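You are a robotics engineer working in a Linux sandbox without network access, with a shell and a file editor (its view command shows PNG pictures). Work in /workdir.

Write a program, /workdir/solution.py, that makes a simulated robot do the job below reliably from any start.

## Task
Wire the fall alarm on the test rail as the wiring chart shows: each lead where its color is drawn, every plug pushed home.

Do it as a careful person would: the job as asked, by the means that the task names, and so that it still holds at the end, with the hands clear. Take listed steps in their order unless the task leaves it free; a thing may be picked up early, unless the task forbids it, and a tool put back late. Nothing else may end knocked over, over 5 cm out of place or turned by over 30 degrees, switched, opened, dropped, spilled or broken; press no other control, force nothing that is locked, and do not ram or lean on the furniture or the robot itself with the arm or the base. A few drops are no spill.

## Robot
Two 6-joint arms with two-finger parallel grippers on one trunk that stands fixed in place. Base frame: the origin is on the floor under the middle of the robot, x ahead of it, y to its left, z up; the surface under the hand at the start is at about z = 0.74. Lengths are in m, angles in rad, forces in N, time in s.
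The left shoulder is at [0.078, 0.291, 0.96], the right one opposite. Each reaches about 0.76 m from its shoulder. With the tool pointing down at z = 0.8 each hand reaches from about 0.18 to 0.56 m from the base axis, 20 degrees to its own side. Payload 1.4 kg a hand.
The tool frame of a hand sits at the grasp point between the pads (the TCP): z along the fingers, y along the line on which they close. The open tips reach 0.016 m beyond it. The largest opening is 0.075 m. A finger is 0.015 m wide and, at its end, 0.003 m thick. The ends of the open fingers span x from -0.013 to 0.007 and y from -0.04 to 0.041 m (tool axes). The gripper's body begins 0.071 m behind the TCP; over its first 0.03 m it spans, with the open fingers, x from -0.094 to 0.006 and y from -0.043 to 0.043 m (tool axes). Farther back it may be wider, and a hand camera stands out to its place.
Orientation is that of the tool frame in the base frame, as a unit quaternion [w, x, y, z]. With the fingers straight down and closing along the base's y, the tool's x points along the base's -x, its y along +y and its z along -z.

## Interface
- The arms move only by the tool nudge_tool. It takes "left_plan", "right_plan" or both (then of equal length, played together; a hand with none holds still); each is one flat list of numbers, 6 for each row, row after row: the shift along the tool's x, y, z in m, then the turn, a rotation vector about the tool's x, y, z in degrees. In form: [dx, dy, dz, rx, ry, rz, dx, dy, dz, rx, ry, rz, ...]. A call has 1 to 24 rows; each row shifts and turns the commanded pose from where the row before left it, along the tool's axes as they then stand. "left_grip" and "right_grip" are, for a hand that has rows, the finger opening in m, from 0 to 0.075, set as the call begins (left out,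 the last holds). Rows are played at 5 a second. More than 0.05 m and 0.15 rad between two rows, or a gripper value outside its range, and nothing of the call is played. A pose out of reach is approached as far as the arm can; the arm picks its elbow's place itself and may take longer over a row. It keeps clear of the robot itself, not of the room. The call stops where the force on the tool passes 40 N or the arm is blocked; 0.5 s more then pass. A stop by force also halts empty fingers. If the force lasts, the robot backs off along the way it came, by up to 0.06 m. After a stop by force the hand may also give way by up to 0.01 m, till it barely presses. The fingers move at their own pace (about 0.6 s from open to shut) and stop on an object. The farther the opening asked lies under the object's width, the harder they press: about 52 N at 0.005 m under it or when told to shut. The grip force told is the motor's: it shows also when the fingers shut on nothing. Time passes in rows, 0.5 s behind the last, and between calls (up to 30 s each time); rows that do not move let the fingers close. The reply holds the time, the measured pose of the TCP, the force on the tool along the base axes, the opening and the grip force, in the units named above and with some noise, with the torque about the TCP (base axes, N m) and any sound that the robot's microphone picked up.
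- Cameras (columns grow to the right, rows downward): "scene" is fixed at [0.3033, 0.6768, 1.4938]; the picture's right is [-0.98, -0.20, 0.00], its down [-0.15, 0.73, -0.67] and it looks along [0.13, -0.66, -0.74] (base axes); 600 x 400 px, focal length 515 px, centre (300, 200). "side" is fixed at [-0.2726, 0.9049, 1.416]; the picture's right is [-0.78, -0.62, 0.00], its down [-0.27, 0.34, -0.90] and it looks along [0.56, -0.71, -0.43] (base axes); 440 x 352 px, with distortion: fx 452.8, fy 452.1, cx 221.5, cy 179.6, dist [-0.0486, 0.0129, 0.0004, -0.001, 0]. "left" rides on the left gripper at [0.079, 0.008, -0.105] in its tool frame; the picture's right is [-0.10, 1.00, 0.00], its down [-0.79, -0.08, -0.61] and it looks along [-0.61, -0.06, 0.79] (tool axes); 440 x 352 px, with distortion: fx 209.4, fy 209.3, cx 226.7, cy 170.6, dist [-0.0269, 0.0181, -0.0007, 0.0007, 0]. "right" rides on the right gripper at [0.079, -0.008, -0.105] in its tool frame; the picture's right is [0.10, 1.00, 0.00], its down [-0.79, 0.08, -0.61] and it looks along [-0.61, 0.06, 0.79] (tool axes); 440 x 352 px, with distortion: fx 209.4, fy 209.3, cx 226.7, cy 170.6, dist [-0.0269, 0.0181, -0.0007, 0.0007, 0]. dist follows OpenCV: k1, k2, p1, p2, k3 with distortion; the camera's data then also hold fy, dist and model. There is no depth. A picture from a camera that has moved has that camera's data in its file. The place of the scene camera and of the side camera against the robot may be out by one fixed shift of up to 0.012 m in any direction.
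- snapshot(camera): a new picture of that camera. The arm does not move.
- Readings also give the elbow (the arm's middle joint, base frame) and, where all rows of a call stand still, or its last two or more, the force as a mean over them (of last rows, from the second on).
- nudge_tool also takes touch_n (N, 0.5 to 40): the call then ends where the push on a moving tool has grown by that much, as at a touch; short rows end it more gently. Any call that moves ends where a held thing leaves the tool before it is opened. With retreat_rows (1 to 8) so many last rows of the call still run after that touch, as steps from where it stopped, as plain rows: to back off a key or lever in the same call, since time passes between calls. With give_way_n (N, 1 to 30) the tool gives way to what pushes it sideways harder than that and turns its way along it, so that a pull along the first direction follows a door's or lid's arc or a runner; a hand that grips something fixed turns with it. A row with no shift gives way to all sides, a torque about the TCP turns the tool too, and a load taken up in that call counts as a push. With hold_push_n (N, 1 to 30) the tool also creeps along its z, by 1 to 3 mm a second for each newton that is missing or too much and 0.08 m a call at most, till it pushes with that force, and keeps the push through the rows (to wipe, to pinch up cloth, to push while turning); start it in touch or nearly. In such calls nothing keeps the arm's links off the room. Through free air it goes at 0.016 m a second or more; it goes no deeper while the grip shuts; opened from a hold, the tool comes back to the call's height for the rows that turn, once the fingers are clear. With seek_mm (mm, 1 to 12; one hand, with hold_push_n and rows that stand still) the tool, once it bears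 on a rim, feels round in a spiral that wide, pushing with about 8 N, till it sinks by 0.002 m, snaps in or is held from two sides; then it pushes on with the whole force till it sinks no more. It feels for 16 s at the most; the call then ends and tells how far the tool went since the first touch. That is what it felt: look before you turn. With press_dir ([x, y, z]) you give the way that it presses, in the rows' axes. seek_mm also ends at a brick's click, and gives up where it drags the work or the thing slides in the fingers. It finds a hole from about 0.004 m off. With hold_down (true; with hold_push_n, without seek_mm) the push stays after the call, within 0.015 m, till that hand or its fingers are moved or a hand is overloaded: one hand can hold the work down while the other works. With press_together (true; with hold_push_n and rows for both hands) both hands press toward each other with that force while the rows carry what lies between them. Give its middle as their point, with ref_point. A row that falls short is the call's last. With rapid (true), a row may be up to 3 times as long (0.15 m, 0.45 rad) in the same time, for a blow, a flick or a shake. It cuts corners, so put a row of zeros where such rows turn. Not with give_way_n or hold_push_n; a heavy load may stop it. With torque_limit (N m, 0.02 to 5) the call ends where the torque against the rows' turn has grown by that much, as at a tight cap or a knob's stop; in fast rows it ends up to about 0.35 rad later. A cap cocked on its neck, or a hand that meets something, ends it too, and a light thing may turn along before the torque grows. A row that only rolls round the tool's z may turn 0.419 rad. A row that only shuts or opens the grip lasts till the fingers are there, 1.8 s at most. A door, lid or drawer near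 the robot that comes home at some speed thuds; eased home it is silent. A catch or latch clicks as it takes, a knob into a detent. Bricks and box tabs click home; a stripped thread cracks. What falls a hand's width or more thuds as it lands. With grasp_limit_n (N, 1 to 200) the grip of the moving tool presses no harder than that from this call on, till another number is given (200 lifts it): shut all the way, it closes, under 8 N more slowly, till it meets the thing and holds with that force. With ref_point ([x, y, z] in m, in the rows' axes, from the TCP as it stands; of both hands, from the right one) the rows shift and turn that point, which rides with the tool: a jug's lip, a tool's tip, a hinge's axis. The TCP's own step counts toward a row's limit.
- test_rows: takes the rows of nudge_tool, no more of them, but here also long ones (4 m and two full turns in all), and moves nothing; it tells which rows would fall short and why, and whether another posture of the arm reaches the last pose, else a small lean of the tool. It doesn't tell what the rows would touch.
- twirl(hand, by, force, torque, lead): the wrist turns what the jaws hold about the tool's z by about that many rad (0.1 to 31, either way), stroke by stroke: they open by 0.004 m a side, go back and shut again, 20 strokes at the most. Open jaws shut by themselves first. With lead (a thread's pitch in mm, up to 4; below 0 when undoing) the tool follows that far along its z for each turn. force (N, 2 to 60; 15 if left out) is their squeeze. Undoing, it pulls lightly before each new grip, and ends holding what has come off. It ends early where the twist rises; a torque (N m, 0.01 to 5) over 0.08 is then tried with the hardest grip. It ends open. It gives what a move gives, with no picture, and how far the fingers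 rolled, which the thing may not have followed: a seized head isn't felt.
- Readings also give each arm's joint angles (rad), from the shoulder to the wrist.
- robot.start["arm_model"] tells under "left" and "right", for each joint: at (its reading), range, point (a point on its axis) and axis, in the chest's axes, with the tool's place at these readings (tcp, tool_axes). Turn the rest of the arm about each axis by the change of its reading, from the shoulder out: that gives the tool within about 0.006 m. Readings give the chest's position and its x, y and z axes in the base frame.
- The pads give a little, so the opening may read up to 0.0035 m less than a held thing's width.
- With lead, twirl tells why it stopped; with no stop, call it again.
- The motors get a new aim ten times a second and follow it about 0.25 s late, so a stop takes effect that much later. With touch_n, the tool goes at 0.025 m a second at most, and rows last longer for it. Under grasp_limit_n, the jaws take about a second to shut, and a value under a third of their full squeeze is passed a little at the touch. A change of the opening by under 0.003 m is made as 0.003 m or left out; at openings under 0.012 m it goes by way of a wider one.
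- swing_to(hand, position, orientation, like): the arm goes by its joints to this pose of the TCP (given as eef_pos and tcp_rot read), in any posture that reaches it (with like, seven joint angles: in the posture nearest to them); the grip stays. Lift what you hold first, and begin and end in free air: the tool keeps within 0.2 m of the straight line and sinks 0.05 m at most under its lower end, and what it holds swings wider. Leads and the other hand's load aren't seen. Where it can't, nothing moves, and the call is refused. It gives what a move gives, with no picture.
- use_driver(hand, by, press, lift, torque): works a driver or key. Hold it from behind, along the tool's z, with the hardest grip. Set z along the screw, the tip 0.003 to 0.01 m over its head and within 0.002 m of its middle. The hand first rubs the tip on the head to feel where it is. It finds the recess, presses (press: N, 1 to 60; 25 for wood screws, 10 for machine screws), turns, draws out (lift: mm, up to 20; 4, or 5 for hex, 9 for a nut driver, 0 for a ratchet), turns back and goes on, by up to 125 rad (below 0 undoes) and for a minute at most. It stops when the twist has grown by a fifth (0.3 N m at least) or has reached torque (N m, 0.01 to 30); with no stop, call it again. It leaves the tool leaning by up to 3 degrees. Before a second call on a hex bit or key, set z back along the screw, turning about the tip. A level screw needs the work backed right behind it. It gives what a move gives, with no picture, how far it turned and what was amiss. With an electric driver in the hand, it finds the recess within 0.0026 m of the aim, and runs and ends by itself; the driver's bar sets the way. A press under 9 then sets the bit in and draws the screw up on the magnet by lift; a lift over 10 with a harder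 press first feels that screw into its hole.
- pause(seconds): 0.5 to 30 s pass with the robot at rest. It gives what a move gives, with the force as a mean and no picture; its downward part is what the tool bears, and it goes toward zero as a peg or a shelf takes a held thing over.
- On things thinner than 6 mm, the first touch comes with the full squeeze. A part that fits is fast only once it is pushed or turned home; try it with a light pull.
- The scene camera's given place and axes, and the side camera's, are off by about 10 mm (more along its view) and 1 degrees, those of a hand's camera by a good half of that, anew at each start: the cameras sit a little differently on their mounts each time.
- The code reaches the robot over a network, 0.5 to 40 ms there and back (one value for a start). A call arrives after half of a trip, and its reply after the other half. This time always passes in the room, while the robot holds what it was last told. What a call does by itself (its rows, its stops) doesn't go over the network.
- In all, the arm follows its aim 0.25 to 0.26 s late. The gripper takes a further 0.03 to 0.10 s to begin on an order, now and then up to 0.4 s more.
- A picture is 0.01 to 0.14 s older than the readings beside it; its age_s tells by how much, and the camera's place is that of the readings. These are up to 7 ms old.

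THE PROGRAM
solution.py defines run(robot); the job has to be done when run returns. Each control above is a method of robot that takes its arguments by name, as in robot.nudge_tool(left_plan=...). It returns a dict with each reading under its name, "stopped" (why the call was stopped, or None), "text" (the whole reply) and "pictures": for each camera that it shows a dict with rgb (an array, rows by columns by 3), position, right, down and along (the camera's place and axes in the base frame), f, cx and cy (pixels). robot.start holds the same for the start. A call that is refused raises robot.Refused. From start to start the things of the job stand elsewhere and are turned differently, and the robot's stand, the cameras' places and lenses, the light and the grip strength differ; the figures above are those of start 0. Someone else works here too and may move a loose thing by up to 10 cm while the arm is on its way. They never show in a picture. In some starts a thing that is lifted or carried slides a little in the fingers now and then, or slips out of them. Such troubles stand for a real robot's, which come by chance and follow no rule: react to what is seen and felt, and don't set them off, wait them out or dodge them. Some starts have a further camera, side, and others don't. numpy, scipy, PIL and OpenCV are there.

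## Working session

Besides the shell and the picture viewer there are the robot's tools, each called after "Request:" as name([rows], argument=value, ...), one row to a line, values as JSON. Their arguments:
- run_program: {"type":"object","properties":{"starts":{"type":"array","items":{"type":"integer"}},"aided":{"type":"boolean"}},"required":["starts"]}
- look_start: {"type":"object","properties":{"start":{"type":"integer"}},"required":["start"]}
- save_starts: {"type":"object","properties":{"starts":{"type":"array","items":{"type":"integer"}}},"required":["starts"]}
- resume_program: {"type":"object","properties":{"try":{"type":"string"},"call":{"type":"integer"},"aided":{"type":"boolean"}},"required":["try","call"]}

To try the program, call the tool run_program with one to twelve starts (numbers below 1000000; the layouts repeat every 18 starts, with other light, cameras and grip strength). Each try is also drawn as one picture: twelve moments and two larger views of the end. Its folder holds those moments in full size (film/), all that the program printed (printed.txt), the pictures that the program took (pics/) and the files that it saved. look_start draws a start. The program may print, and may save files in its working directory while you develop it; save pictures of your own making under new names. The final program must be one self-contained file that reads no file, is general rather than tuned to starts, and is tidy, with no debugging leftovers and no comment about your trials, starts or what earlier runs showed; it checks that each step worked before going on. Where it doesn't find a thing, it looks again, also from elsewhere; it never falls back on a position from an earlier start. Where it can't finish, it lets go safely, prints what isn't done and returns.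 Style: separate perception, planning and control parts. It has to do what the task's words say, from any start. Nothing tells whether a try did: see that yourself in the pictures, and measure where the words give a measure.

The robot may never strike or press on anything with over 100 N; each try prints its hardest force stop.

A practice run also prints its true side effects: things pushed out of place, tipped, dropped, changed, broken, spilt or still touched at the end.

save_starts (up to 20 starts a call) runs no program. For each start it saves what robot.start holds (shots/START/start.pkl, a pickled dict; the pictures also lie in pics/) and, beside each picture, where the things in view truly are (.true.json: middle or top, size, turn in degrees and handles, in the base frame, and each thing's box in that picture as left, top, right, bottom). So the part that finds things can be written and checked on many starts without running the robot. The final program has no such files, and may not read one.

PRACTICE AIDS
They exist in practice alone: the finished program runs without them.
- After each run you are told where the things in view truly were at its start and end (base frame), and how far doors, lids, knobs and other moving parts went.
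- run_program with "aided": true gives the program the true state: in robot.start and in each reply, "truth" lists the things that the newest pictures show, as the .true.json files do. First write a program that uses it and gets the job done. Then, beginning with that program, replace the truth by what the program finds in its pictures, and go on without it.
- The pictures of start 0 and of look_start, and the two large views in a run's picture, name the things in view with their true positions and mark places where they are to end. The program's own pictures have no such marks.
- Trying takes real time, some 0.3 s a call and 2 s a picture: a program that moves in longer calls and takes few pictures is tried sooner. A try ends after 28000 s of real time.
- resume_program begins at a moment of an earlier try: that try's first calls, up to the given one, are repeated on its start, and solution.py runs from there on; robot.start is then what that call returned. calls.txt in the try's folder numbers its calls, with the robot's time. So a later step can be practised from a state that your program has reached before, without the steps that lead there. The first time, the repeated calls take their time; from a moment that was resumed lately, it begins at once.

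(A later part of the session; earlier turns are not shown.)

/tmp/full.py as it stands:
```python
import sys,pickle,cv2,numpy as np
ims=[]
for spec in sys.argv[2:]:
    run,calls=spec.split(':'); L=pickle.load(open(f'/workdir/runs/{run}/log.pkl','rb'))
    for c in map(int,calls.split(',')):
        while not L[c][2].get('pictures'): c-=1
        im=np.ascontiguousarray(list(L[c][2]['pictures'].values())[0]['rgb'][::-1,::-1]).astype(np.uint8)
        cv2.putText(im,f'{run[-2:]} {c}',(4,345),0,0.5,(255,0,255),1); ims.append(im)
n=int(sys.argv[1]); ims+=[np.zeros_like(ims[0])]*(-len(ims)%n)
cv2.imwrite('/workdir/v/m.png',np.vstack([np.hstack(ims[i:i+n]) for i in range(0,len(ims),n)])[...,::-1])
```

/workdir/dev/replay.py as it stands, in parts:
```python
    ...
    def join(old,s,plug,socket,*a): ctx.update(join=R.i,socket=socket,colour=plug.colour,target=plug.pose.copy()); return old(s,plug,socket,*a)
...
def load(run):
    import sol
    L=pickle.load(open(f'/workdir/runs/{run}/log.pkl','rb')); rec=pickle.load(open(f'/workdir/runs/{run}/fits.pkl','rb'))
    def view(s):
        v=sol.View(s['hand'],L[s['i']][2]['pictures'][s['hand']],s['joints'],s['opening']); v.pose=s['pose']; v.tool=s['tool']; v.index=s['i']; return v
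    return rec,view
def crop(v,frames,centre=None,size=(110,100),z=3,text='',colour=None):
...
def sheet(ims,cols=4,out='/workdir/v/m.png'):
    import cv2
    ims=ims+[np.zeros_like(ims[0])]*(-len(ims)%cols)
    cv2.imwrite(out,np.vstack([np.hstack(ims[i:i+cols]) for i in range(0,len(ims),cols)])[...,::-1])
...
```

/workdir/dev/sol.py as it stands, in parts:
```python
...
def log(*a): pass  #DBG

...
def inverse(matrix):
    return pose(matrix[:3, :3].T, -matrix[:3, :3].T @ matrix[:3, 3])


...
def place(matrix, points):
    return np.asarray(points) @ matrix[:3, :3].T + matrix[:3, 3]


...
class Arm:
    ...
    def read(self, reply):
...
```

```bash
cd /workdir; for s in 28 29 30 31 32 34 35; do echo -n "$s: "; grep -A1 -E "seated\?" runs/019_start$s/log.txt | grep -v "^--" | paste - - | sed -E 's/ +/ /g' | awk '{printf "%s%s:%s ", ($8>0.19?"*":""), $11, $4}'; echo; done; grep -E "seated\?" runs/019_start35/log.txt | tail -12; sed -n '/^186 JOIN\|^220 JOIN green/,/^333/p' runs/019_start30/log.txt | grep -E "JOIN|over|held|push|at -0.00|closed|hand off|lean" | sed -E 's/ +/ /g' | cut -c1-110 | tail -60
```

```text
28: *1:-1.0 *3:-1.0 *7:0.0 *2:-0.5 *0:1.0 *8:-1.0 *4:-1.5 *6:-0.5 *9:-1.5 
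29: *1:-0.5 *2:-0.5 *5:0.0 *3:-0.5 *6:-1.0 *7:-0.5 *0:0.0 *4:-1.0 *9:-1.0 *8:5.0 *8:0.0 *5:-1.5 *6:-0.5 *7:0.0 *9:-1.0 *8:0.5 *2:0.0 *3:-1.0 *4:-2.5 *1:-1.0 *0:-1.5 
30: *6:-1.0 *8:-0.5 *1:-1.0 *5:0.5 *3:0.0 *4:0.0 *2:-1.0 *0:-3.0 *9:1.5 *7:-3.0 *6:0.0 *5:-2.0 *7:-1.5 *8:0.0 *9:-0.5 *3:-1.0 *4:-2.0 *2:0.0 *1:-1.5 *0:-2.0 
31: *1:-1.0 *6:-1.0 *7:-1.5 *8:-1.0 *3:-1.0 *2:-0.5 *5:-2.0 *0:2.5 *0:2.0 *0:2.5 *0:2.5 *9:3.5 *9:1.5 *9:1.5 *9:1.0 *4:-3.0 *6:-1.5 *7:-1.0 *5:-1.0 *8:0.0 *9:-0.5 *3:0.0 *2:-0.5 *4:-1.5 *1:0.0 *0:-0.5 
32: *9:-0.5 *3:-1.0 *8:-0.5 *6:-0.5 *7:-0.5 *1:-1.0 *5:-1.5 *2:-0.5 *4:-1.5 *0:-0.5 *3:-0.5 *2:-0.5 *4:-0.5 *1:-1.0 *0:-1.5 *6:-0.5 *7:1.5 *5:-1.5 *9:0.0 *8:-0.5 
34: *1:-1.0 *3:-1.0 *6:-1.0 *7:-0.5 *2:-0.5 *5:1.0 *8:2.0 *8:-1.5 *9:1.5 *0:-0.5 *4:16.5 *4:17.0 *4:8.5 *4:14.0 *3:-1.0 *2:-1.0 *4:16.0 *1:-0.5 *0:-0.5 *6:-2.5 *7:-1.0 *5:-1.0 *8:0.0 *9:0.0 
35: *6:-1.0 *8:-0.5 *3:-1.0 *7:0.0 *9:-0.5 *2:-0.5 *5:0.0 *4:-2.0 *0:-2.0 *1:-1.0 *3:-1.0 *2:-0.5 *4:-2.0 *0:-1.0 *1:-1.0 *6:-0.5 *7:-0.5 *5:-1.5 *8:0.0 *9:-0.5 
361    seated? gap -2.0 fill 0.91 range 0.35
430    seated? gap -1.0 fill 0.91 range 0.38
432    seated? gap -1.0 fill 0.84 range 0.31
432    seated? gap -0.5 fill 0.82 range 0.32
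432    seated? gap -2.0 fill 0.86 range 0.32
434    seated? gap -1.0 fill 0.84 range 0.30
434    seated? gap -1.0 fill 0.81 range 0.31
437    seated? gap -0.5 fill 0.86 range 0.30
437    seated? gap -0.5 fill 0.89 range 0.31
437    seated? gap -1.5 fill 0.88 range 0.32
439    seated? gap 0.0 fill 0.87 range 0.32
439    seated? gap -0.5 fill 0.90 range 0.33
545 over [ 5.5 275. -31.8] 46 misfit 0.10 None
545 JOIN black 7 [ 5.5 275. -31.8] 46 t=974
547 over [ 5.4 275. -31.8] 46 misfit 0.10 None
547 JOIN black 7 [ 5.4 275. -31.8] 46 t=976
549 over [ 5.4 275. -31.8] 46 misfit 0.10 None
549 JOIN black 7 [ 5.4 275. -31.8] 46 t=980
551 over [ 5.3 275. -31.8] 46 misfit 0.10 None
572 JOIN black 7 [ 5.3 275. -31.8] 46 t=1015
575 over [ 5.3 275. -31.8] 46 misfit 0.10 None
575 JOIN black 7 [ 5.3 275. -31.8] 46 t=1022
577 over [ 5.2 275. -31.8] 46 misfit 0.10 None
577 JOIN black 7 [ 5.2 275. -31.8] 46 t=1025
579 over [ 5.1 275. -31.8] 46 misfit 0.10 None
579 JOIN black 7 [ 5.1 275. -31.8] 46 t=1028
581 over [ 5.1 275. -31.8] 46 misfit 0.10 None
602 JOIN black 7 [ 5.1 275. -31.8] 46 t=1065
605 over [ 5.1 275. -31.8] 46 misfit 0.10 None
605 JOIN black 7 [ 5.1 275. -31.8] 46 t=1071
607 over [ 5. 275. -31.8] 46 misfit 0.10 None
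607 JOIN black 7 [ 5. 275. -31.8] 46 t=1074
609 over [ 4.9 275.1 -31.8] 46 misfit 0.10 None
609 JOIN black 7 [ 4.9 275.1 -31.8] 46 t=1078
611 over [ 4.9 275.1 -31.8] 46 misfit 0.10 None
632 JOIN black 7 [ 5.2 274.6 -31.8] 45 t=1114
635 over [ 5.1 274.6 -31.8] 45 misfit 0.15 None
635 JOIN black 7 [ 5.1 274.6 -31.8] 45 t=1120
637 over [ 5.1 274.6 -31.8] 45 misfit 0.15 None
637 JOIN black 7 [ 5.1 274.6 -31.8] 45 t=1123
639 over [ 5.1 274.6 -31.8] 45 misfit 0.15 None
639 JOIN black 7 [ 5.1 274.6 -31.8] 45 t=1126
641 over [ 5.1 274.6 -31.8] 45 misfit 0.15 None
654 JOIN black 9 [ -83.4 -329.2 -31.8] 110 t=1151
656 over [ -83.6 -329.2 -31.8] 110 misfit 0.12 ('right', 40, 0, 0, 0.0)
659 JOIN black 9 [ -56.3 -355.1 -31.8] 80 t=1161
662 over [ -57.3 -346.7 -31.8] 84 misfit 0.08 ('right', 40, 0, 0, 0.0)
668 hand off [ 1. -2.5 2.3]
670 closed 0.0141 [-1.8 0. 15.5]
672 held [ 0.3 -0.1 -0.4 0.1 -0. -0.1] misfit 0.29 width 0.0141
672 tail cover 1.00 of 109
674 held [ 0.4 0.1 0.2 0.2 -0.9 0.2] misfit 0.29 width 0.0141
677 held [ 0.2 0. 0. -0.5 0.3 -0.1] misfit 0.13 width 0.0141
680 held [ 0. 0. -0. 0. 0.2 0.1] misfit 0.13 width 0.0141
681 at -0.009 [-7.7 -0.3 0.2 0.1 -0.1 -0.6] [-1.6 -0.1 0.7]
683 push 8 3 [ 4. -1.8 -1. -0.2 0.2 -0.3] room 18.1
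684 push 20 6 [ 9.1 -2.4 -1.1 -0. -0.6 -0.3] room 13.6
685 push 17 6 [ 9.3 -2.5 -1.4 0.3 -0. -0.3] room 12.9
689 JOIN black 7 [ -82.8 -330.3 -31.8] 110 t=1218
691 over [ -66.8 -303.2 -31.8] 95 misfit 0.03 ('right', 40, -6, 0, 0.0)
698 hand off [-0. 0.4 -0.6]
699 closed 0.0141 [-2.1 -0. 16.6]
701 held [ 6.8 -0.1 2.6 -0.2 1.3 -0.1] misfit 0.44 width 0.0141
701 tail cover 1.00 of 95
704 held [ 3.1 0.4 -1.8 -0.2 1.9 -0. ] misfit 0.25 width 0.0141
707 held [ 0.3 0.3 -0. -0.2 0.6 0.1] misfit 0.25 width 0.0141
710 held [ 0.1 0. -0. -0. 0.5 0.1] misfit 0.22 width 0.0141
711 at -0.009 [-8.7 0.2 -0.6 2. 0.2 0.5] [-1.7 -1.3 0.9]
713 push 8 3 [ 6.4 3.6 2.3 0.6 -0.5 0.1] room 22.9
714 push 20 6 [ 9.8 3.4 3.9 0.1 -0.4 0. ] room 22.3
715 push 20 10 [18.1 2.6 1. 0.2 -1.3 -0.3] room 15.5
716 push 17 6 [19.6 0.7 0.5 -0.8 -0.5 -0.2] room 14.1
```

```bash
cd /workdir; awk '$1>=274 && $1<=334' runs/019_start30/log.txt | grep -vE "lying|free|tail|look" | sed -E 's/ +/ /g' | cut -c1-100 | head -60;  python3 /tmp/full.py 4 019_start30:292,298,301,322 019_start32:291,374,377 019_start34:216
```

```text
274 at -0.004 [-7. 0.3 -0.1 -1.4 0.8 -0.2] [-0.7 -0.4 0.9]
275 at 0.006 [ 0.1 -0.4 -6. -1.4 1.5 -0.1] [-1.2 0.1 0.5]
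276 push 8 3 [ 6.9 -1.4 -5.3 -0.1 1. -0.3] room 35.7
277 push 4 0 [-1.6 -1.5 -3. -0.1 0.8 0.3] room 44.2
280 held [-0.1 0. 0.1 0.5 -0. -0. ] misfit 0.26 width 0.0141
282 at -28 [-27. -4.6 3.9 -0.5 -0.9 -1. ]
283 held [ 0.3 -0. -0.2 -0.6 0. -0. ] misfit 0.31 width 0.0141
284 at -0.021 [-23. 1. -3. -0.5 1.1 -0.2] [-1.1 -0.2 0.4]
285 at -0.014 [-15.7 0.9 -1.4 -0.5 1. 0.1] [-1. -0.1 0.1]
286 held [-0.3 -0.1 0.2 0.5 0. 0. ] misfit 0.26 width 0.0141
287 at -0.009 [-7.2 -1.1 4.2 0. -0. -0.1] [-1.3 -0.3 0.5]
288 at -0.006 [-8.9 0.8 -4.6 0.3 1.1 0.1] [-1.2 0. 1.1]
289 at -0.005 [-1.4 -0.4 0.3 0.1 0.1 0.2] [-1.9 0. 0.8]
290 at 0.006 [ 1.4 0.1 -3.4 0.8 1.4 -0. ] [-1.9 -0.7 -0.2]
291 push 8 3 [ 6.9 -1.1 -4.8 -0. 1. -0.4] room 35.5
292 push 4 0 [-3. 1.1 -2.8 0.1 0.7 0.2] room 45.4
295 held [ 0.1 -0.1 -0.1 -0.2 0. 0. ] misfit 0.26 width 0.0141
297 at -28 [-30. -2.6 -0.3 -0. -0.1 -0.4]
298 held [-0.1 0.1 0. -0.3 0. -0. ] misfit 0.32 width 0.0141
299 at -0.021 [-21.6 0.4 -2.2 0.2 0.6 -0.2] [-1.1 -0.2 0.5]
300 at -0.014 [-13.4 0.6 1.1 0.2 0.2 0.2] [-1. -0.1 1. ]
301 held [ 0.1 0. -0. 0.3 0. -0. ] misfit 0.26 width 0.0141
302 at -0.009 [-9.5 -0.5 0.3 0.5 0.2 0.2] [-1.5 0.2 1.2]
303 at 0.006 [ 0.4 -0. -5.3 0.9 0.6 0.1] [-2.5 -0.2 1.1]
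304 push 8 3 [ 7.2 -1.4 -5.1 -0.5 1.1 -0.6] room 35.3
305 push 20 6 [ 8. -1.9 -5. 0.1 1. -0.3] room 34.5
306 push 20 10 [ 8.3 -0.3 -4.9 0.2 1. -0.1] room 34.2
307 STOP left stopped in row 14 (left hand): the force on the tool passed its limit [-4.4 0.2 4. ]
307 push 20 15 [ 9.3 0.3 -4.2 -0.3 1. -0.3] room 33.2
308 STOP left stopped in row 15 (left hand): the force on the tool passed its limit [-4.7 -0.3 5.8]
308 push 20 10 [ 9.4 0.2 -4.3 -0.2 1. -0.4] room 33.1
309 STOP left stopped in row 10 (left hand): the force on the tool passed its limit [-5.2 -0.2 5.2]
309 push 27 12 [ 9.8 0.5 -3.7 -0.1 1. -0.3] room 32.7
310 STOP left stopped in row 9 (left hand): the arm was blocked; the commanded pose [ 1. -0.6 -1.2]
310 push 33 14 [ 9.3 0.2 -3.5 -0.3 0.8 -0.3] room 33.2
311 push 4 0 [ 1.1 -0.8 -4.9 -0.2 0.6 0. ] room 41.4
314 held [ 0.1 0.1 -0.1 -0.4 0.1 -0. ] misfit 0.26 width 0.0141
316 at -28 [-30.9 -1.5 -1.4 0.3 0.2 -0.5]
317 held [ 0.3 -0.1 0. 0.2 0. 0. ] misfit 0.29 width 0.0141
318 at -0.021 [-23.4 -0.2 -2.8 0.7 0.9 -0.1] [-0.7 -0.6 0.3]
319 at -0.014 [-15.3 0.5 -0.9 0.7 0.8 0.3] [-1. -0.3 -0.1]
320 held [ 0. -0. 0.1 -0. -0. -0. ] misfit 0.26 width 0.0141
321 at -0.009 [-7.6 0.2 3.4 0.7 0.1 0.3] [-0.8 0. 1.1]
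322 at -0.006 [-5.7 0.4 0.8 1.1 0.3 0.1] [-1.4 -0.1 1.2]
323 at -0.005 [-5.7 -0.1 -1. -0.3 0.7 0.1] [-1.5 -0.4 1.1]
324 at -0.004 [-4.5 -0.4 -0.2 -0.4 0.5 0.2] [-1.2 -0.1 1. ]
325 at 0.006 [ 1.8 1.9 -4.7 0.5 1.1 -0.1] [-1.8 -0.4 2. ]
326 push 8 3 [ 8.3 -0.5 -4.3 0.1 0.8 -0.4] room 34.7
327 heard snap
327 push 20 6 [25.4 -1.5 0.5 -0.6 -0.9 -0.3] room 17.7
328 push 17 6 [29.2 -1.7 -0.1 -0.1 -0.5 -0.1] room 13.9
329 left 3 snapped
332 seated? gap 0.0 fill 0.89 range 0.64
332 socket 3 0.0
332 JOIN yellow 4 [-111.7 -5.3 -31.8] 34 t=608
334 over [-112.1 -5.7 -31.8] 34 misfit 0.03 ('left', 40, 0, 0, 0.0)
```

View /workdir/v/m.png

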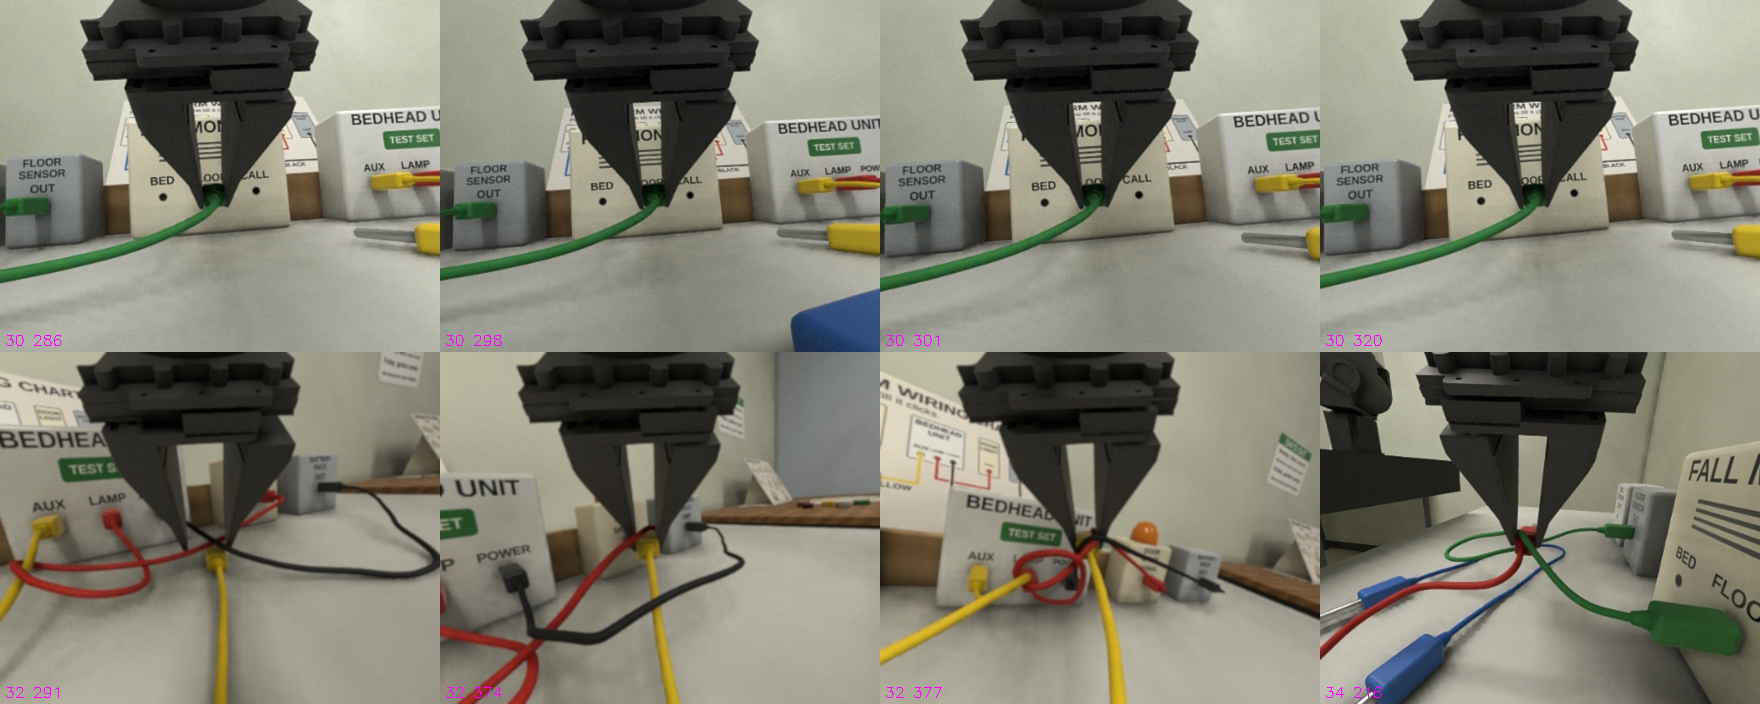

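```bash
cd /workdir; cat > /tmp/c1.py <<'E'
import sys; sys.path.insert(0,'/workdir/dev')
from replay import *; import sol,re
np.set_printoptions(suppress=True,precision=1,linewidth=200)
for s in (28,29,30,31,32,34,35):
    run=f'019_start{s}'; L=pickle.load(open(f'runs/{run}/log.pkl','rb')); rec,view=load(run); txt=open(f'runs/{run}/log.txt').read().split('\n')
    seat=[t for _,_,r in L for t in r.get('truth') or [] if t['name']=='blue plug' and abs(t['centre'][2]-.78)<.001 and t['centre'][0] in(.48,.53) and t['centre'][1]>.2]
    o=np.array(seat[-1]['centre'])+[.005,-.365,0]; out=[]
    for l in txt:
        m=re.match(r'(\d+) +at 0.00[36]\d* \[(.*?)\]',l)
        if not m: continue
        i=int(m.group(1)); after=np.array(m.group(2).split(),float)
        r=[r for r in rec if r['view']['i']<i][-1]; F=r['fits'][-1][1]; c=r['colour']
        t=[t for t in L[r['view']['i']][2]['truth'] if t['name']==c+' plug']; 
        cen=sol.place(F,[.001 if c=='black' else .011,0,0]); t=min(t,key=lambda t:np.linalg.norm(t['centre']-cen))
        e=(sol.place(sol.inverse(r['rail']),cen)-(t['centre']-o))*1e3
        prev=[re.search(r'\[(.*?)\]',x).group(1) for x in txt if re.match(r'\d+ +at -',x) and int(x.split()[0])<i][-1]
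        nxt=[x for x in txt if x.startswith(f'{i+1} ') and 'push' in x][0]; 
        out.append('%d%s%d e(%.1f,%.1f) pre(%s) in(%.0f,%.0f,%.0f)'%(i,r['view']['hand'][0],r['socket'],e[1],e[2],','.join(prev.split()[1:3]),*after[:3]))
    print(s,' | '.join(out))
E
python3 /tmp/c1.py
```

```text
28 51l1 e(0.2,-0.0) pre(-0.2,-0.2) in(2,0,-3) | 65l1 e(-0.6,-0.3) pre(-0.7,-0.) in(7,-0,1) | 142l3 e(-0.3,-0.5) pre(-0.6,0.4) in(3,0,-1) | 179r7 e(-0.7,-0.1) pre(0.3,0.) in(0,-0,-0) | 249l2 e(-0.1,0.6) pre(0.7,-0.3) in(0,1,-2) | 295l0 e(-1.7,-1.1) pre(-0.1,0.6) in(1,-0,-1) | 352r8 e(0.0,0.1) pre(0.2,1.6) in(4,-0,-0) | 382r4 e(0.4,0.7) pre(-0.3,0.7) in(3,-1,-2) | 398r4 e(0.5,0.6) pre(0.4,1.1) in(5,-0,1) | 430r6 e(-1.6,1.0) pre(-0.3,-0.1) in(-0,-1,-1) | 543r9 e(0.8,-1.6) pre(0.,0.8) in(1,0,-2)
29 95l1 e(0.0,1.4) pre(-0.3,0.1) in(-0,-0,0) | 127l2 e(0.4,0.4) pre(-0.9,-0.) in(2,2,-3) | 164l2 e(0.5,0.1) pre(0.5,0.3) in(-0,-0,-1) | 198r5 e(-0.7,0.2) pre(-0.1,-0.5) in(5,-0,0) | 230l3 e(1.1,0.9) pre(0.3,-0.5) in(-0,-1,-5) | 264r6 e(-0.1,0.2) pre(0.3,0.3) in(5,1,0) | 297r7 e(-0.3,0.2) pre(0.,0.5) in(1,-0,0) | 330l0 e(-1.9,-0.5) pre(-1.3,0.5) in(-1,-2,-7) | 343l0 e(-1.9,-0.9) pre(-0.2,0.5) in(4,-1,-0) | 377r4 e(-0.4,0.4) pre(0.2,1.6) in(1,-0,-2) | 407r9 e(-0.3,0.5) pre(-0.1,-0.2) in(3,-0,1) | 477r8 e(-6.7,-0.8) pre(-1.4,-0.6) in(-0,-2,-5) | 492r8 e(-5.1,-1.0) pre(-3.,-0.5) in(1,-4,-2)
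30 89l6 e(-0.3,-0.0) pre(-0.2,0.4) in(2,0,0) | 142r8 e(-0.4,0.3) pre(-0.3,0.9) in(3,-0,-1) | 172l1 e(-0.4,0.2) pre(-0.3,-0.6) in(8,0,1) | 211l5 e(0.1,0.3) pre(0.1,-0.8) in(4,0,-1) | 245l3 e(0.1,-2.6) pre(-0.4,-0.2) in(1,1,-6) | 259l3 e(0.1,-2.4) pre(0.5,0.5) in(0,0,-5) | 275l3 e(-0.1,-2.3) pre(0.3,-0.1) in(0,-0,-6) | 290l3 e(0.5,-2.7) pre(-0.4,0.3) in(1,0,-3) | 303l3 e(0.3,-2.6) pre(-0.5,0.3) in(0,-0,-5) | 325l3 e(0.2,-2.3) pre(-0.4,-0.2) in(2,2,-5) | 353l4 e(-0.0,-0.2) pre(-0.,0.8) in(3,1,-1) | 384l2 e(0.5,0.4) pre(0.,-0.1) in(5,1,0) | 416l0 e(0.4,0.9) pre(-0.2,-0.) in(6,1,1) | 682r9 e(-1.9,-2.5) pre(-0.3,0.2) in(-0,-0,-0) | 712r7 e(0.4,-0.9) pre(0.2,-0.6) in(1,1,-0)
31 66l1 e(-0.3,0.5) pre(0.3,0.4) in(6,-0,1) | 118l6 e(-0.8,0.2) pre(0.2,0.2) in(0,1,-3) | 152r7 e(-0.6,0.3) pre(-0.,0.4) in(2,-0,1) | 183r8 e(-0.4,0.2) pre(-0.3,0.2) in(0,-0,-1) | 239l3 e(-0.0,-0.0) pre(-0.1,0.3) in(6,-0,0) | 290l2 e(-0.2,0.2) pre(-0.,-0.3) in(1,-0,-1) | 324r5 e(0.0,-0.4) pre(-0.4,-0.4) in(2,0,-2) | 383l0 e(-1.0,-0.7) pre(-0.4,0.) in(5,-1,-1) | 522r9 e(1.3,-1.0) pre(-0.,-0.1) in(-1,0,-3) | 611r4 e(-0.5,1.0) pre(-1.,-1.9) in(4,0,1)
32 63r9 e(0.2,-0.7) pre(0.5,0.3) in(3,0,1) | 113l3 e(0.4,-0.2) pre(-0.3,0.2) in(3,0,-0) | 142r8 e(0.3,0.3) pre(0.3,0.5) in(1,-1,-1) | 176r6 e(-0.3,-0.1) pre(-0.2,-0.5) in(2,-1,-2) | 204r7 e(-0.2,0.1) pre(0.8,0.2) in(1,-0,1) | 239l1 e(-0.2,-0.1) pre(-0.3,0.2) in(4,0,-0) | 270r5 e(0.2,0.5) pre(0.4,0.4) in(1,1,-1) | 316l2 e(0.2,-0.3) pre(-0.5,0.5) in(2,-0,-2) | 408l4 e(0.3,0.6) pre(0.6,-0.5) in(2,-0,-0) | 441l0 e(-1.6,0.8) pre(0.1,-1.4) in(1,-1,-2)
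34 69l1 e(0.1,0.6) pre(0.,-0.3) in(2,-1,-1) | 157l3 e(0.4,0.4) pre(1.,-0.3) in(2,0,-1) | 192r6 e(-0.5,-0.1) pre(-0.4,-0.1) in(6,-0,1) | 282r7 e(-0.3,0.2) pre(-0.1,-0.6) in(1,1,-0) | 317l2 e(0.4,0.9) pre(0.5,-0.1) in(1,-0,-0) | 349r5 e(-0.7,0.1) pre(0.1,0.6) in(6,-0,-1) | 403r8 e(-0.8,-0.6) pre(-0.5,-0.4) in(1,-1,-2) | 452r9 e(1.1,-1.3) pre(-0.5,1.2) in(1,1,-1) | 485r4 e(-0.5,5.2) pre(-0.6,-1.2) in(-2,-3,-3) | 500r4 e(-0.4,5.4) pre(-0.7,-0.5) in(-2,-1,-3) | 515r4 e(-0.1,5.4) pre(0.2,0.2) in(-2,-0,-3) | 530r4 e(0.6,6.0) pre(-0.4,0.8) in(-1,-4,-3) | 543r4 e(-0.7,4.8) pre(-0.6,-0.5) in(-3,-0,-3) | 558r4 e(-0.5,2.2) pre(-0.9,-0.8) in(-1,-0,-2) | 595l0 e(-1.9,-0.2) pre(0.3,1.7) in(0,-1,-0) | 625l4 e(0.1,0.2) pre(-0.1,-0.4) in(-2,-5,-2) | 640l4 e(1.5,2.2) pre(-1.1,-0.8) in(-0,-4,-2) | 654l4 e(0.7,0.3) pre(-0.3,-0.6) in(-0,-2,-4) | 670l4 e(0.7,2.7) pre(-0.4,-0.9) in(3,-0,-2) | 685l4 e(1.0,0.6) pre(-0.5,-0.5) in(-0,-2,-1) | 701l4 e(1.8,1.0) pre(-0.7,0.3) in(0,-5,-3) | 735l4 e(-0.6,0.6) pre(-0.6,0.4) in(-0,-4,-4) | 750l4 e(0.1,0.8) pre(0.2,-0.7) in(-1,-4,-4) | 765l4 e(-0.8,0.1) pre(-0.4,-0.6) in(0,-3,-3)
35 92r6 e(-0.3,0.2) pre(-0.6,0.6) in(3,-0,-0) | 121r8 e(-0.6,-0.2) pre(0.3,0.5) in(2,-0,-1) | 155l3 e(0.4,-0.8) pre(0.1,-0.9) in(5,-0,1) | 188r7 e(-0.8,0.6) pre(0.1,-0.) in(2,-0,1) | 223r9 e(0.7,-1.9) pre(0.1,1.) in(2,0,1) | 257l2 e(-0.4,-0.6) pre(1.2,0.5) in(2,-0,-2) | 291r5 e(-0.6,-0.1) pre(0.1,0.3) in(1,1,-1) | 321r4 e(-0.0,0.6) pre(-0.4,0.5) in(-0,0,-1) | 354l0 e(-0.2,-0.1) pre(-0.5,0.3) in(1,-1,-2) | 409l1 e(0.9,-0.9) pre(-0.6,-0.5) in(0,0,-3) | 423l1 e(0.9,-1.0) pre(-0.6,0.2) in(6,1,-0)
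```

```bash
cd /workdir; cat > /tmp/c2.py <<'E'
import re,glob,numpy as np
ok=[];bad=[]
for f in sorted(glob.glob('runs/019_start*/log.txt')+glob.glob('runs/017_start*/log.txt')):
    cur=None;col=None
    for l in open(f):
        m=re.search(r'JOIN (\w+)',l)
        if m: col=m.group(1)
        if 'PRESS' in l: col='P'
        m=re.match(r'(\d+) +push (\d+) (\d+) \[(.*?)\]',l)
        if m:
            v=np.array(m.group(4).split(),float); F=int(m.group(2))
            if F==8: cur=dict(n=f[5:16][-2:]+'/'+m.group(1)+col[:3],s=[],snap=False); (bad).append(cur)
            if cur and F not in(4,12,17) and m.group(3)!='0': cur['s'].append(v[:3])
        if 'heard snap' in l and cur: cur['snap']=True
for c in bad:
    if c['n'][-1]=='P': continue
    if not c['snap'] or (c['n'][-3:]!='bla' and (c['s'][0][0]<9 or abs(c['s'][0][2])>2.5)): print('OK ' if c['snap'] else 'BAD',c['n'],' '.join('(%.1f,%.0f,%.0f)'%tuple(s) for s in c['s'][:5]))
S=np.array([c['s'][0] for c in bad if c['snap'] and c['n'][-3:]!='bla' and c['n'][-1]!='P']); print(len(S),np.percentile(S,[0,5,50,95,100],axis=0).round(1))
S=np.array([c['s'][0] for c in bad if c['snap'] and c['n'][-3:]=='bla']); print(len(S),np.percentile(S,[0,5,50,95,100],axis=0).round(1))
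import collections; print(collections.Counter(len(c['s']) for c in bad if c['snap']))
E
python3 /tmp/c2.py
```

```text
BAD 22/79bla (13.1,-2,1)
BAD 22/265red (23.6,-2,0) (34.0,2,0) (33.7,2,-0) (34.0,2,-0) (33.6,1,-0)
BAD 27/209yel (21.0,2,1) (33.4,-1,1) (33.4,-1,1) (33.2,-1,1) (33.4,-1,1)
BAD 27/603red (4.5,2,-10)
BAD 28/52gre (2.0,1,-10)
BAD 28/383yel (2.5,-4,-9)
BAD 29/128blu (21.2,7,11)
BAD 29/331blu (-1.1,-2,-12)
BAD 29/478red (-0.3,-1,-10)
BAD 29/493red (13.9,-5,0) (18.2,-5,-2) (24.8,-5,-2) (27.2,-6,-2) (27.6,-6,-2)
BAD 30/246gre (6.9,0,-5)
BAD 30/260gre (6.4,-1,-5)
BAD 30/276gre (6.9,-1,-5)
BAD 30/291gre (6.9,-1,-5)
BAD 30/304gre (7.2,-1,-5) (8.0,-2,-5) (8.3,-0,-5) (9.3,0,-4) (9.4,0,-4)
OK  30/326gre (8.3,-0,-4) (25.4,-2,0)
BAD 32/64bla (10.2,-0,1)
BAD 34/404red (17.5,-0,1) (18.5,-0,-2) (23.8,0,-2) (29.4,0,-2) (30.4,0,-2)
BAD 34/486yel (-1.3,-3,-5)
BAD 34/501yel (-1.4,-1,-4)
BAD 34/516yel (-2.1,0,-3)
BAD 34/531yel (-0.5,-3,-10)
BAD 34/544yel (-3.2,-4,-7)
BAD 34/559yel (1.4,-2,-5)
BAD 34/626yel (1.4,-9,-2)
BAD 34/641yel (1.6,-6,-6)
BAD 34/655yel (3.2,-6,-3)
BAD 34/671yel (4.3,-0,-7)
BAD 34/686yel (2.4,-2,-4)
BAD 34/702yel (1.9,-9,-6)
BAD 34/736yel (2.6,-6,-4)
BAD 34/751yel (0.4,-7,-4)
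BAD 34/766yel (9.7,-1,1) (20.2,-0,1) (21.2,-0,1) (22.5,-0,0) (22.6,-0,0)
OK  35/322yel (8.8,2,2) (16.7,-0,1) (28.7,0,1)
BAD 35/410gre (0.3,1,-3)
100 [[ 8.3 -2.7 -4.3]
 [15.1 -2.5 -0.8]
 [19.  -0.   0.9]
 [22.7  2.4  2. ]
 [24.1  3.   2.5]]
25 [[ 3.2 -2.1 -1.5]
 [ 3.4 -1.7 -1.4]
 [ 7.2  0.   0.2]
 [10.2  1.5  1.5]
 [10.7  3.6  2.3]]
Counter({2: 120, 3: 9})
```

```bash
cd /workdir; cat > /tmp/c3.py <<'E'
import sys; sys.path.insert(0,'/workdir/dev')
from replay import *; import sol,re
np.set_printoptions(suppress=True,precision=1,linewidth=200)
run='019_start30'; L=pickle.load(open(f'runs/{run}/log.pkl','rb')); rec,view=load(run); o=np.array([.485,0,.78])
seat=[t for _,_,r in L for t in r.get('truth') or [] if t['name']=='blue plug' and abs(t['centre'][2]-.78)<.001 and t['centre'][0] in(.48,.53) and t['centre'][1]>.2]
o=np.array(seat[-1]['centre'])+[.005,-.365,0]; ims=[]
for r in rec:
    i=r['view']['i']
    if 222<i<256 or 312<i<333:
        if not r.get('fits'): continue
        F=r['fits'][-1][1]; cen=sol.place(F,[.011,0,0]); t=min([t for t in L[i][2]['truth'] if t['name']=='green plug'],key=lambda t:np.linalg.norm(t['centre']-cen))
        print(i,r['view']['marks'],(sol.place(sol.inverse(r['rail']),cen)-(t['centre']-o))*1e3,'pitch %.1f'%np.degrees(np.arcsin(F[2,0])),{k:v for k,v in t.items() if k in('size','yaw','tilt','top_z')}, t['centre'][2], (sol.inverse(r['view']['tool'])@F)[:3,3]*1e3)
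        if i in (227,229,232,234,237,243,320): ims.append(crop(view(r['view']),[F],size=(70,70),z=4,text=str(i),colour='green'))
sheet(ims,cols=len(ims))
E
python3 /tmp/c3.py
```

```text
224 0 [-2.2  1.5  0.6] pitch 1.5 {'size': [0.015, 0.015, 0.07], 'yaw': -128.0, 'tilt': 81} 0.748 [30.1 -3.9 47.4]
226 0 [-1.4  0.5 -0.2] pitch 1.8 {'size': [0.015, 0.015, 0.07], 'yaw': -128.0, 'tilt': 81} 0.748 [11.4  0.2 34.3]
228 0 [-1.7 -0.1 -1.6] pitch -0.6 {'size': [0.015, 0.015, 0.07], 'yaw': -128.0, 'tilt': 81} 0.748 [-0.2 -1.2 17.9]
232 3 [-0.4  1.5 -2.4] pitch -17.9 {'size': [0.015, 0.015, 0.07], 'yaw': -128.0, 'tilt': 78} 0.816 [-2.8  0.3 15.4]
234 9 [-1.6  0.8 -2.9] pitch 0.2 {'size': [0.015, 0.015, 0.07], 'yaw': -91.0, 'tilt': 96} 0.822 [-2.6  0.3 14.8]
237 7 [-1.5  0.1 -2.6] pitch 2.6 {'size': [0.015, 0.015, 0.07], 'yaw': -91.0, 'tilt': 99} 0.795 [-2.3  0.1 14.4]
240 6 [-1.4  0.1 -2.6] pitch -0.7 {'size': [0.015, 0.015, 0.07], 'yaw': -90.0, 'tilt': 95} 0.781 [-2.2  0.1 14.5]
250 5 [-2.3 -0.1 -2.9] pitch -1.3 {'size': [0.015, 0.015, 0.07], 'yaw': -89.0, 'tilt': 95} 0.775 [-2.   0.2 14.1]
253 6 [-2.  -0.2 -3.1] pitch -0.3 {'size': [0.015, 0.015, 0.07], 'yaw': -91.0, 'tilt': 96} 0.781 [-1.9 -0.2 14.1]
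314 6 [-1.  -0.  -2.5] pitch -0.4 {'size': [0.015, 0.015, 0.07], 'yaw': -89.0, 'tilt': 95} 0.776 [-2.1  0.2 14.6]
317 6 [-0.7  0.3 -2.6] pitch -0.0 {'size': [0.015, 0.015, 0.07], 'yaw': -91.0, 'tilt': 95} 0.782 [-2.3  0.1 14.9]
320 6 [-1.4  0.2 -2.3] pitch -0.8 {'size': [0.015, 0.015, 0.07], 'yaw': -90.0, 'tilt': 94} 0.782 [-2.4  0.1 14.9]
```

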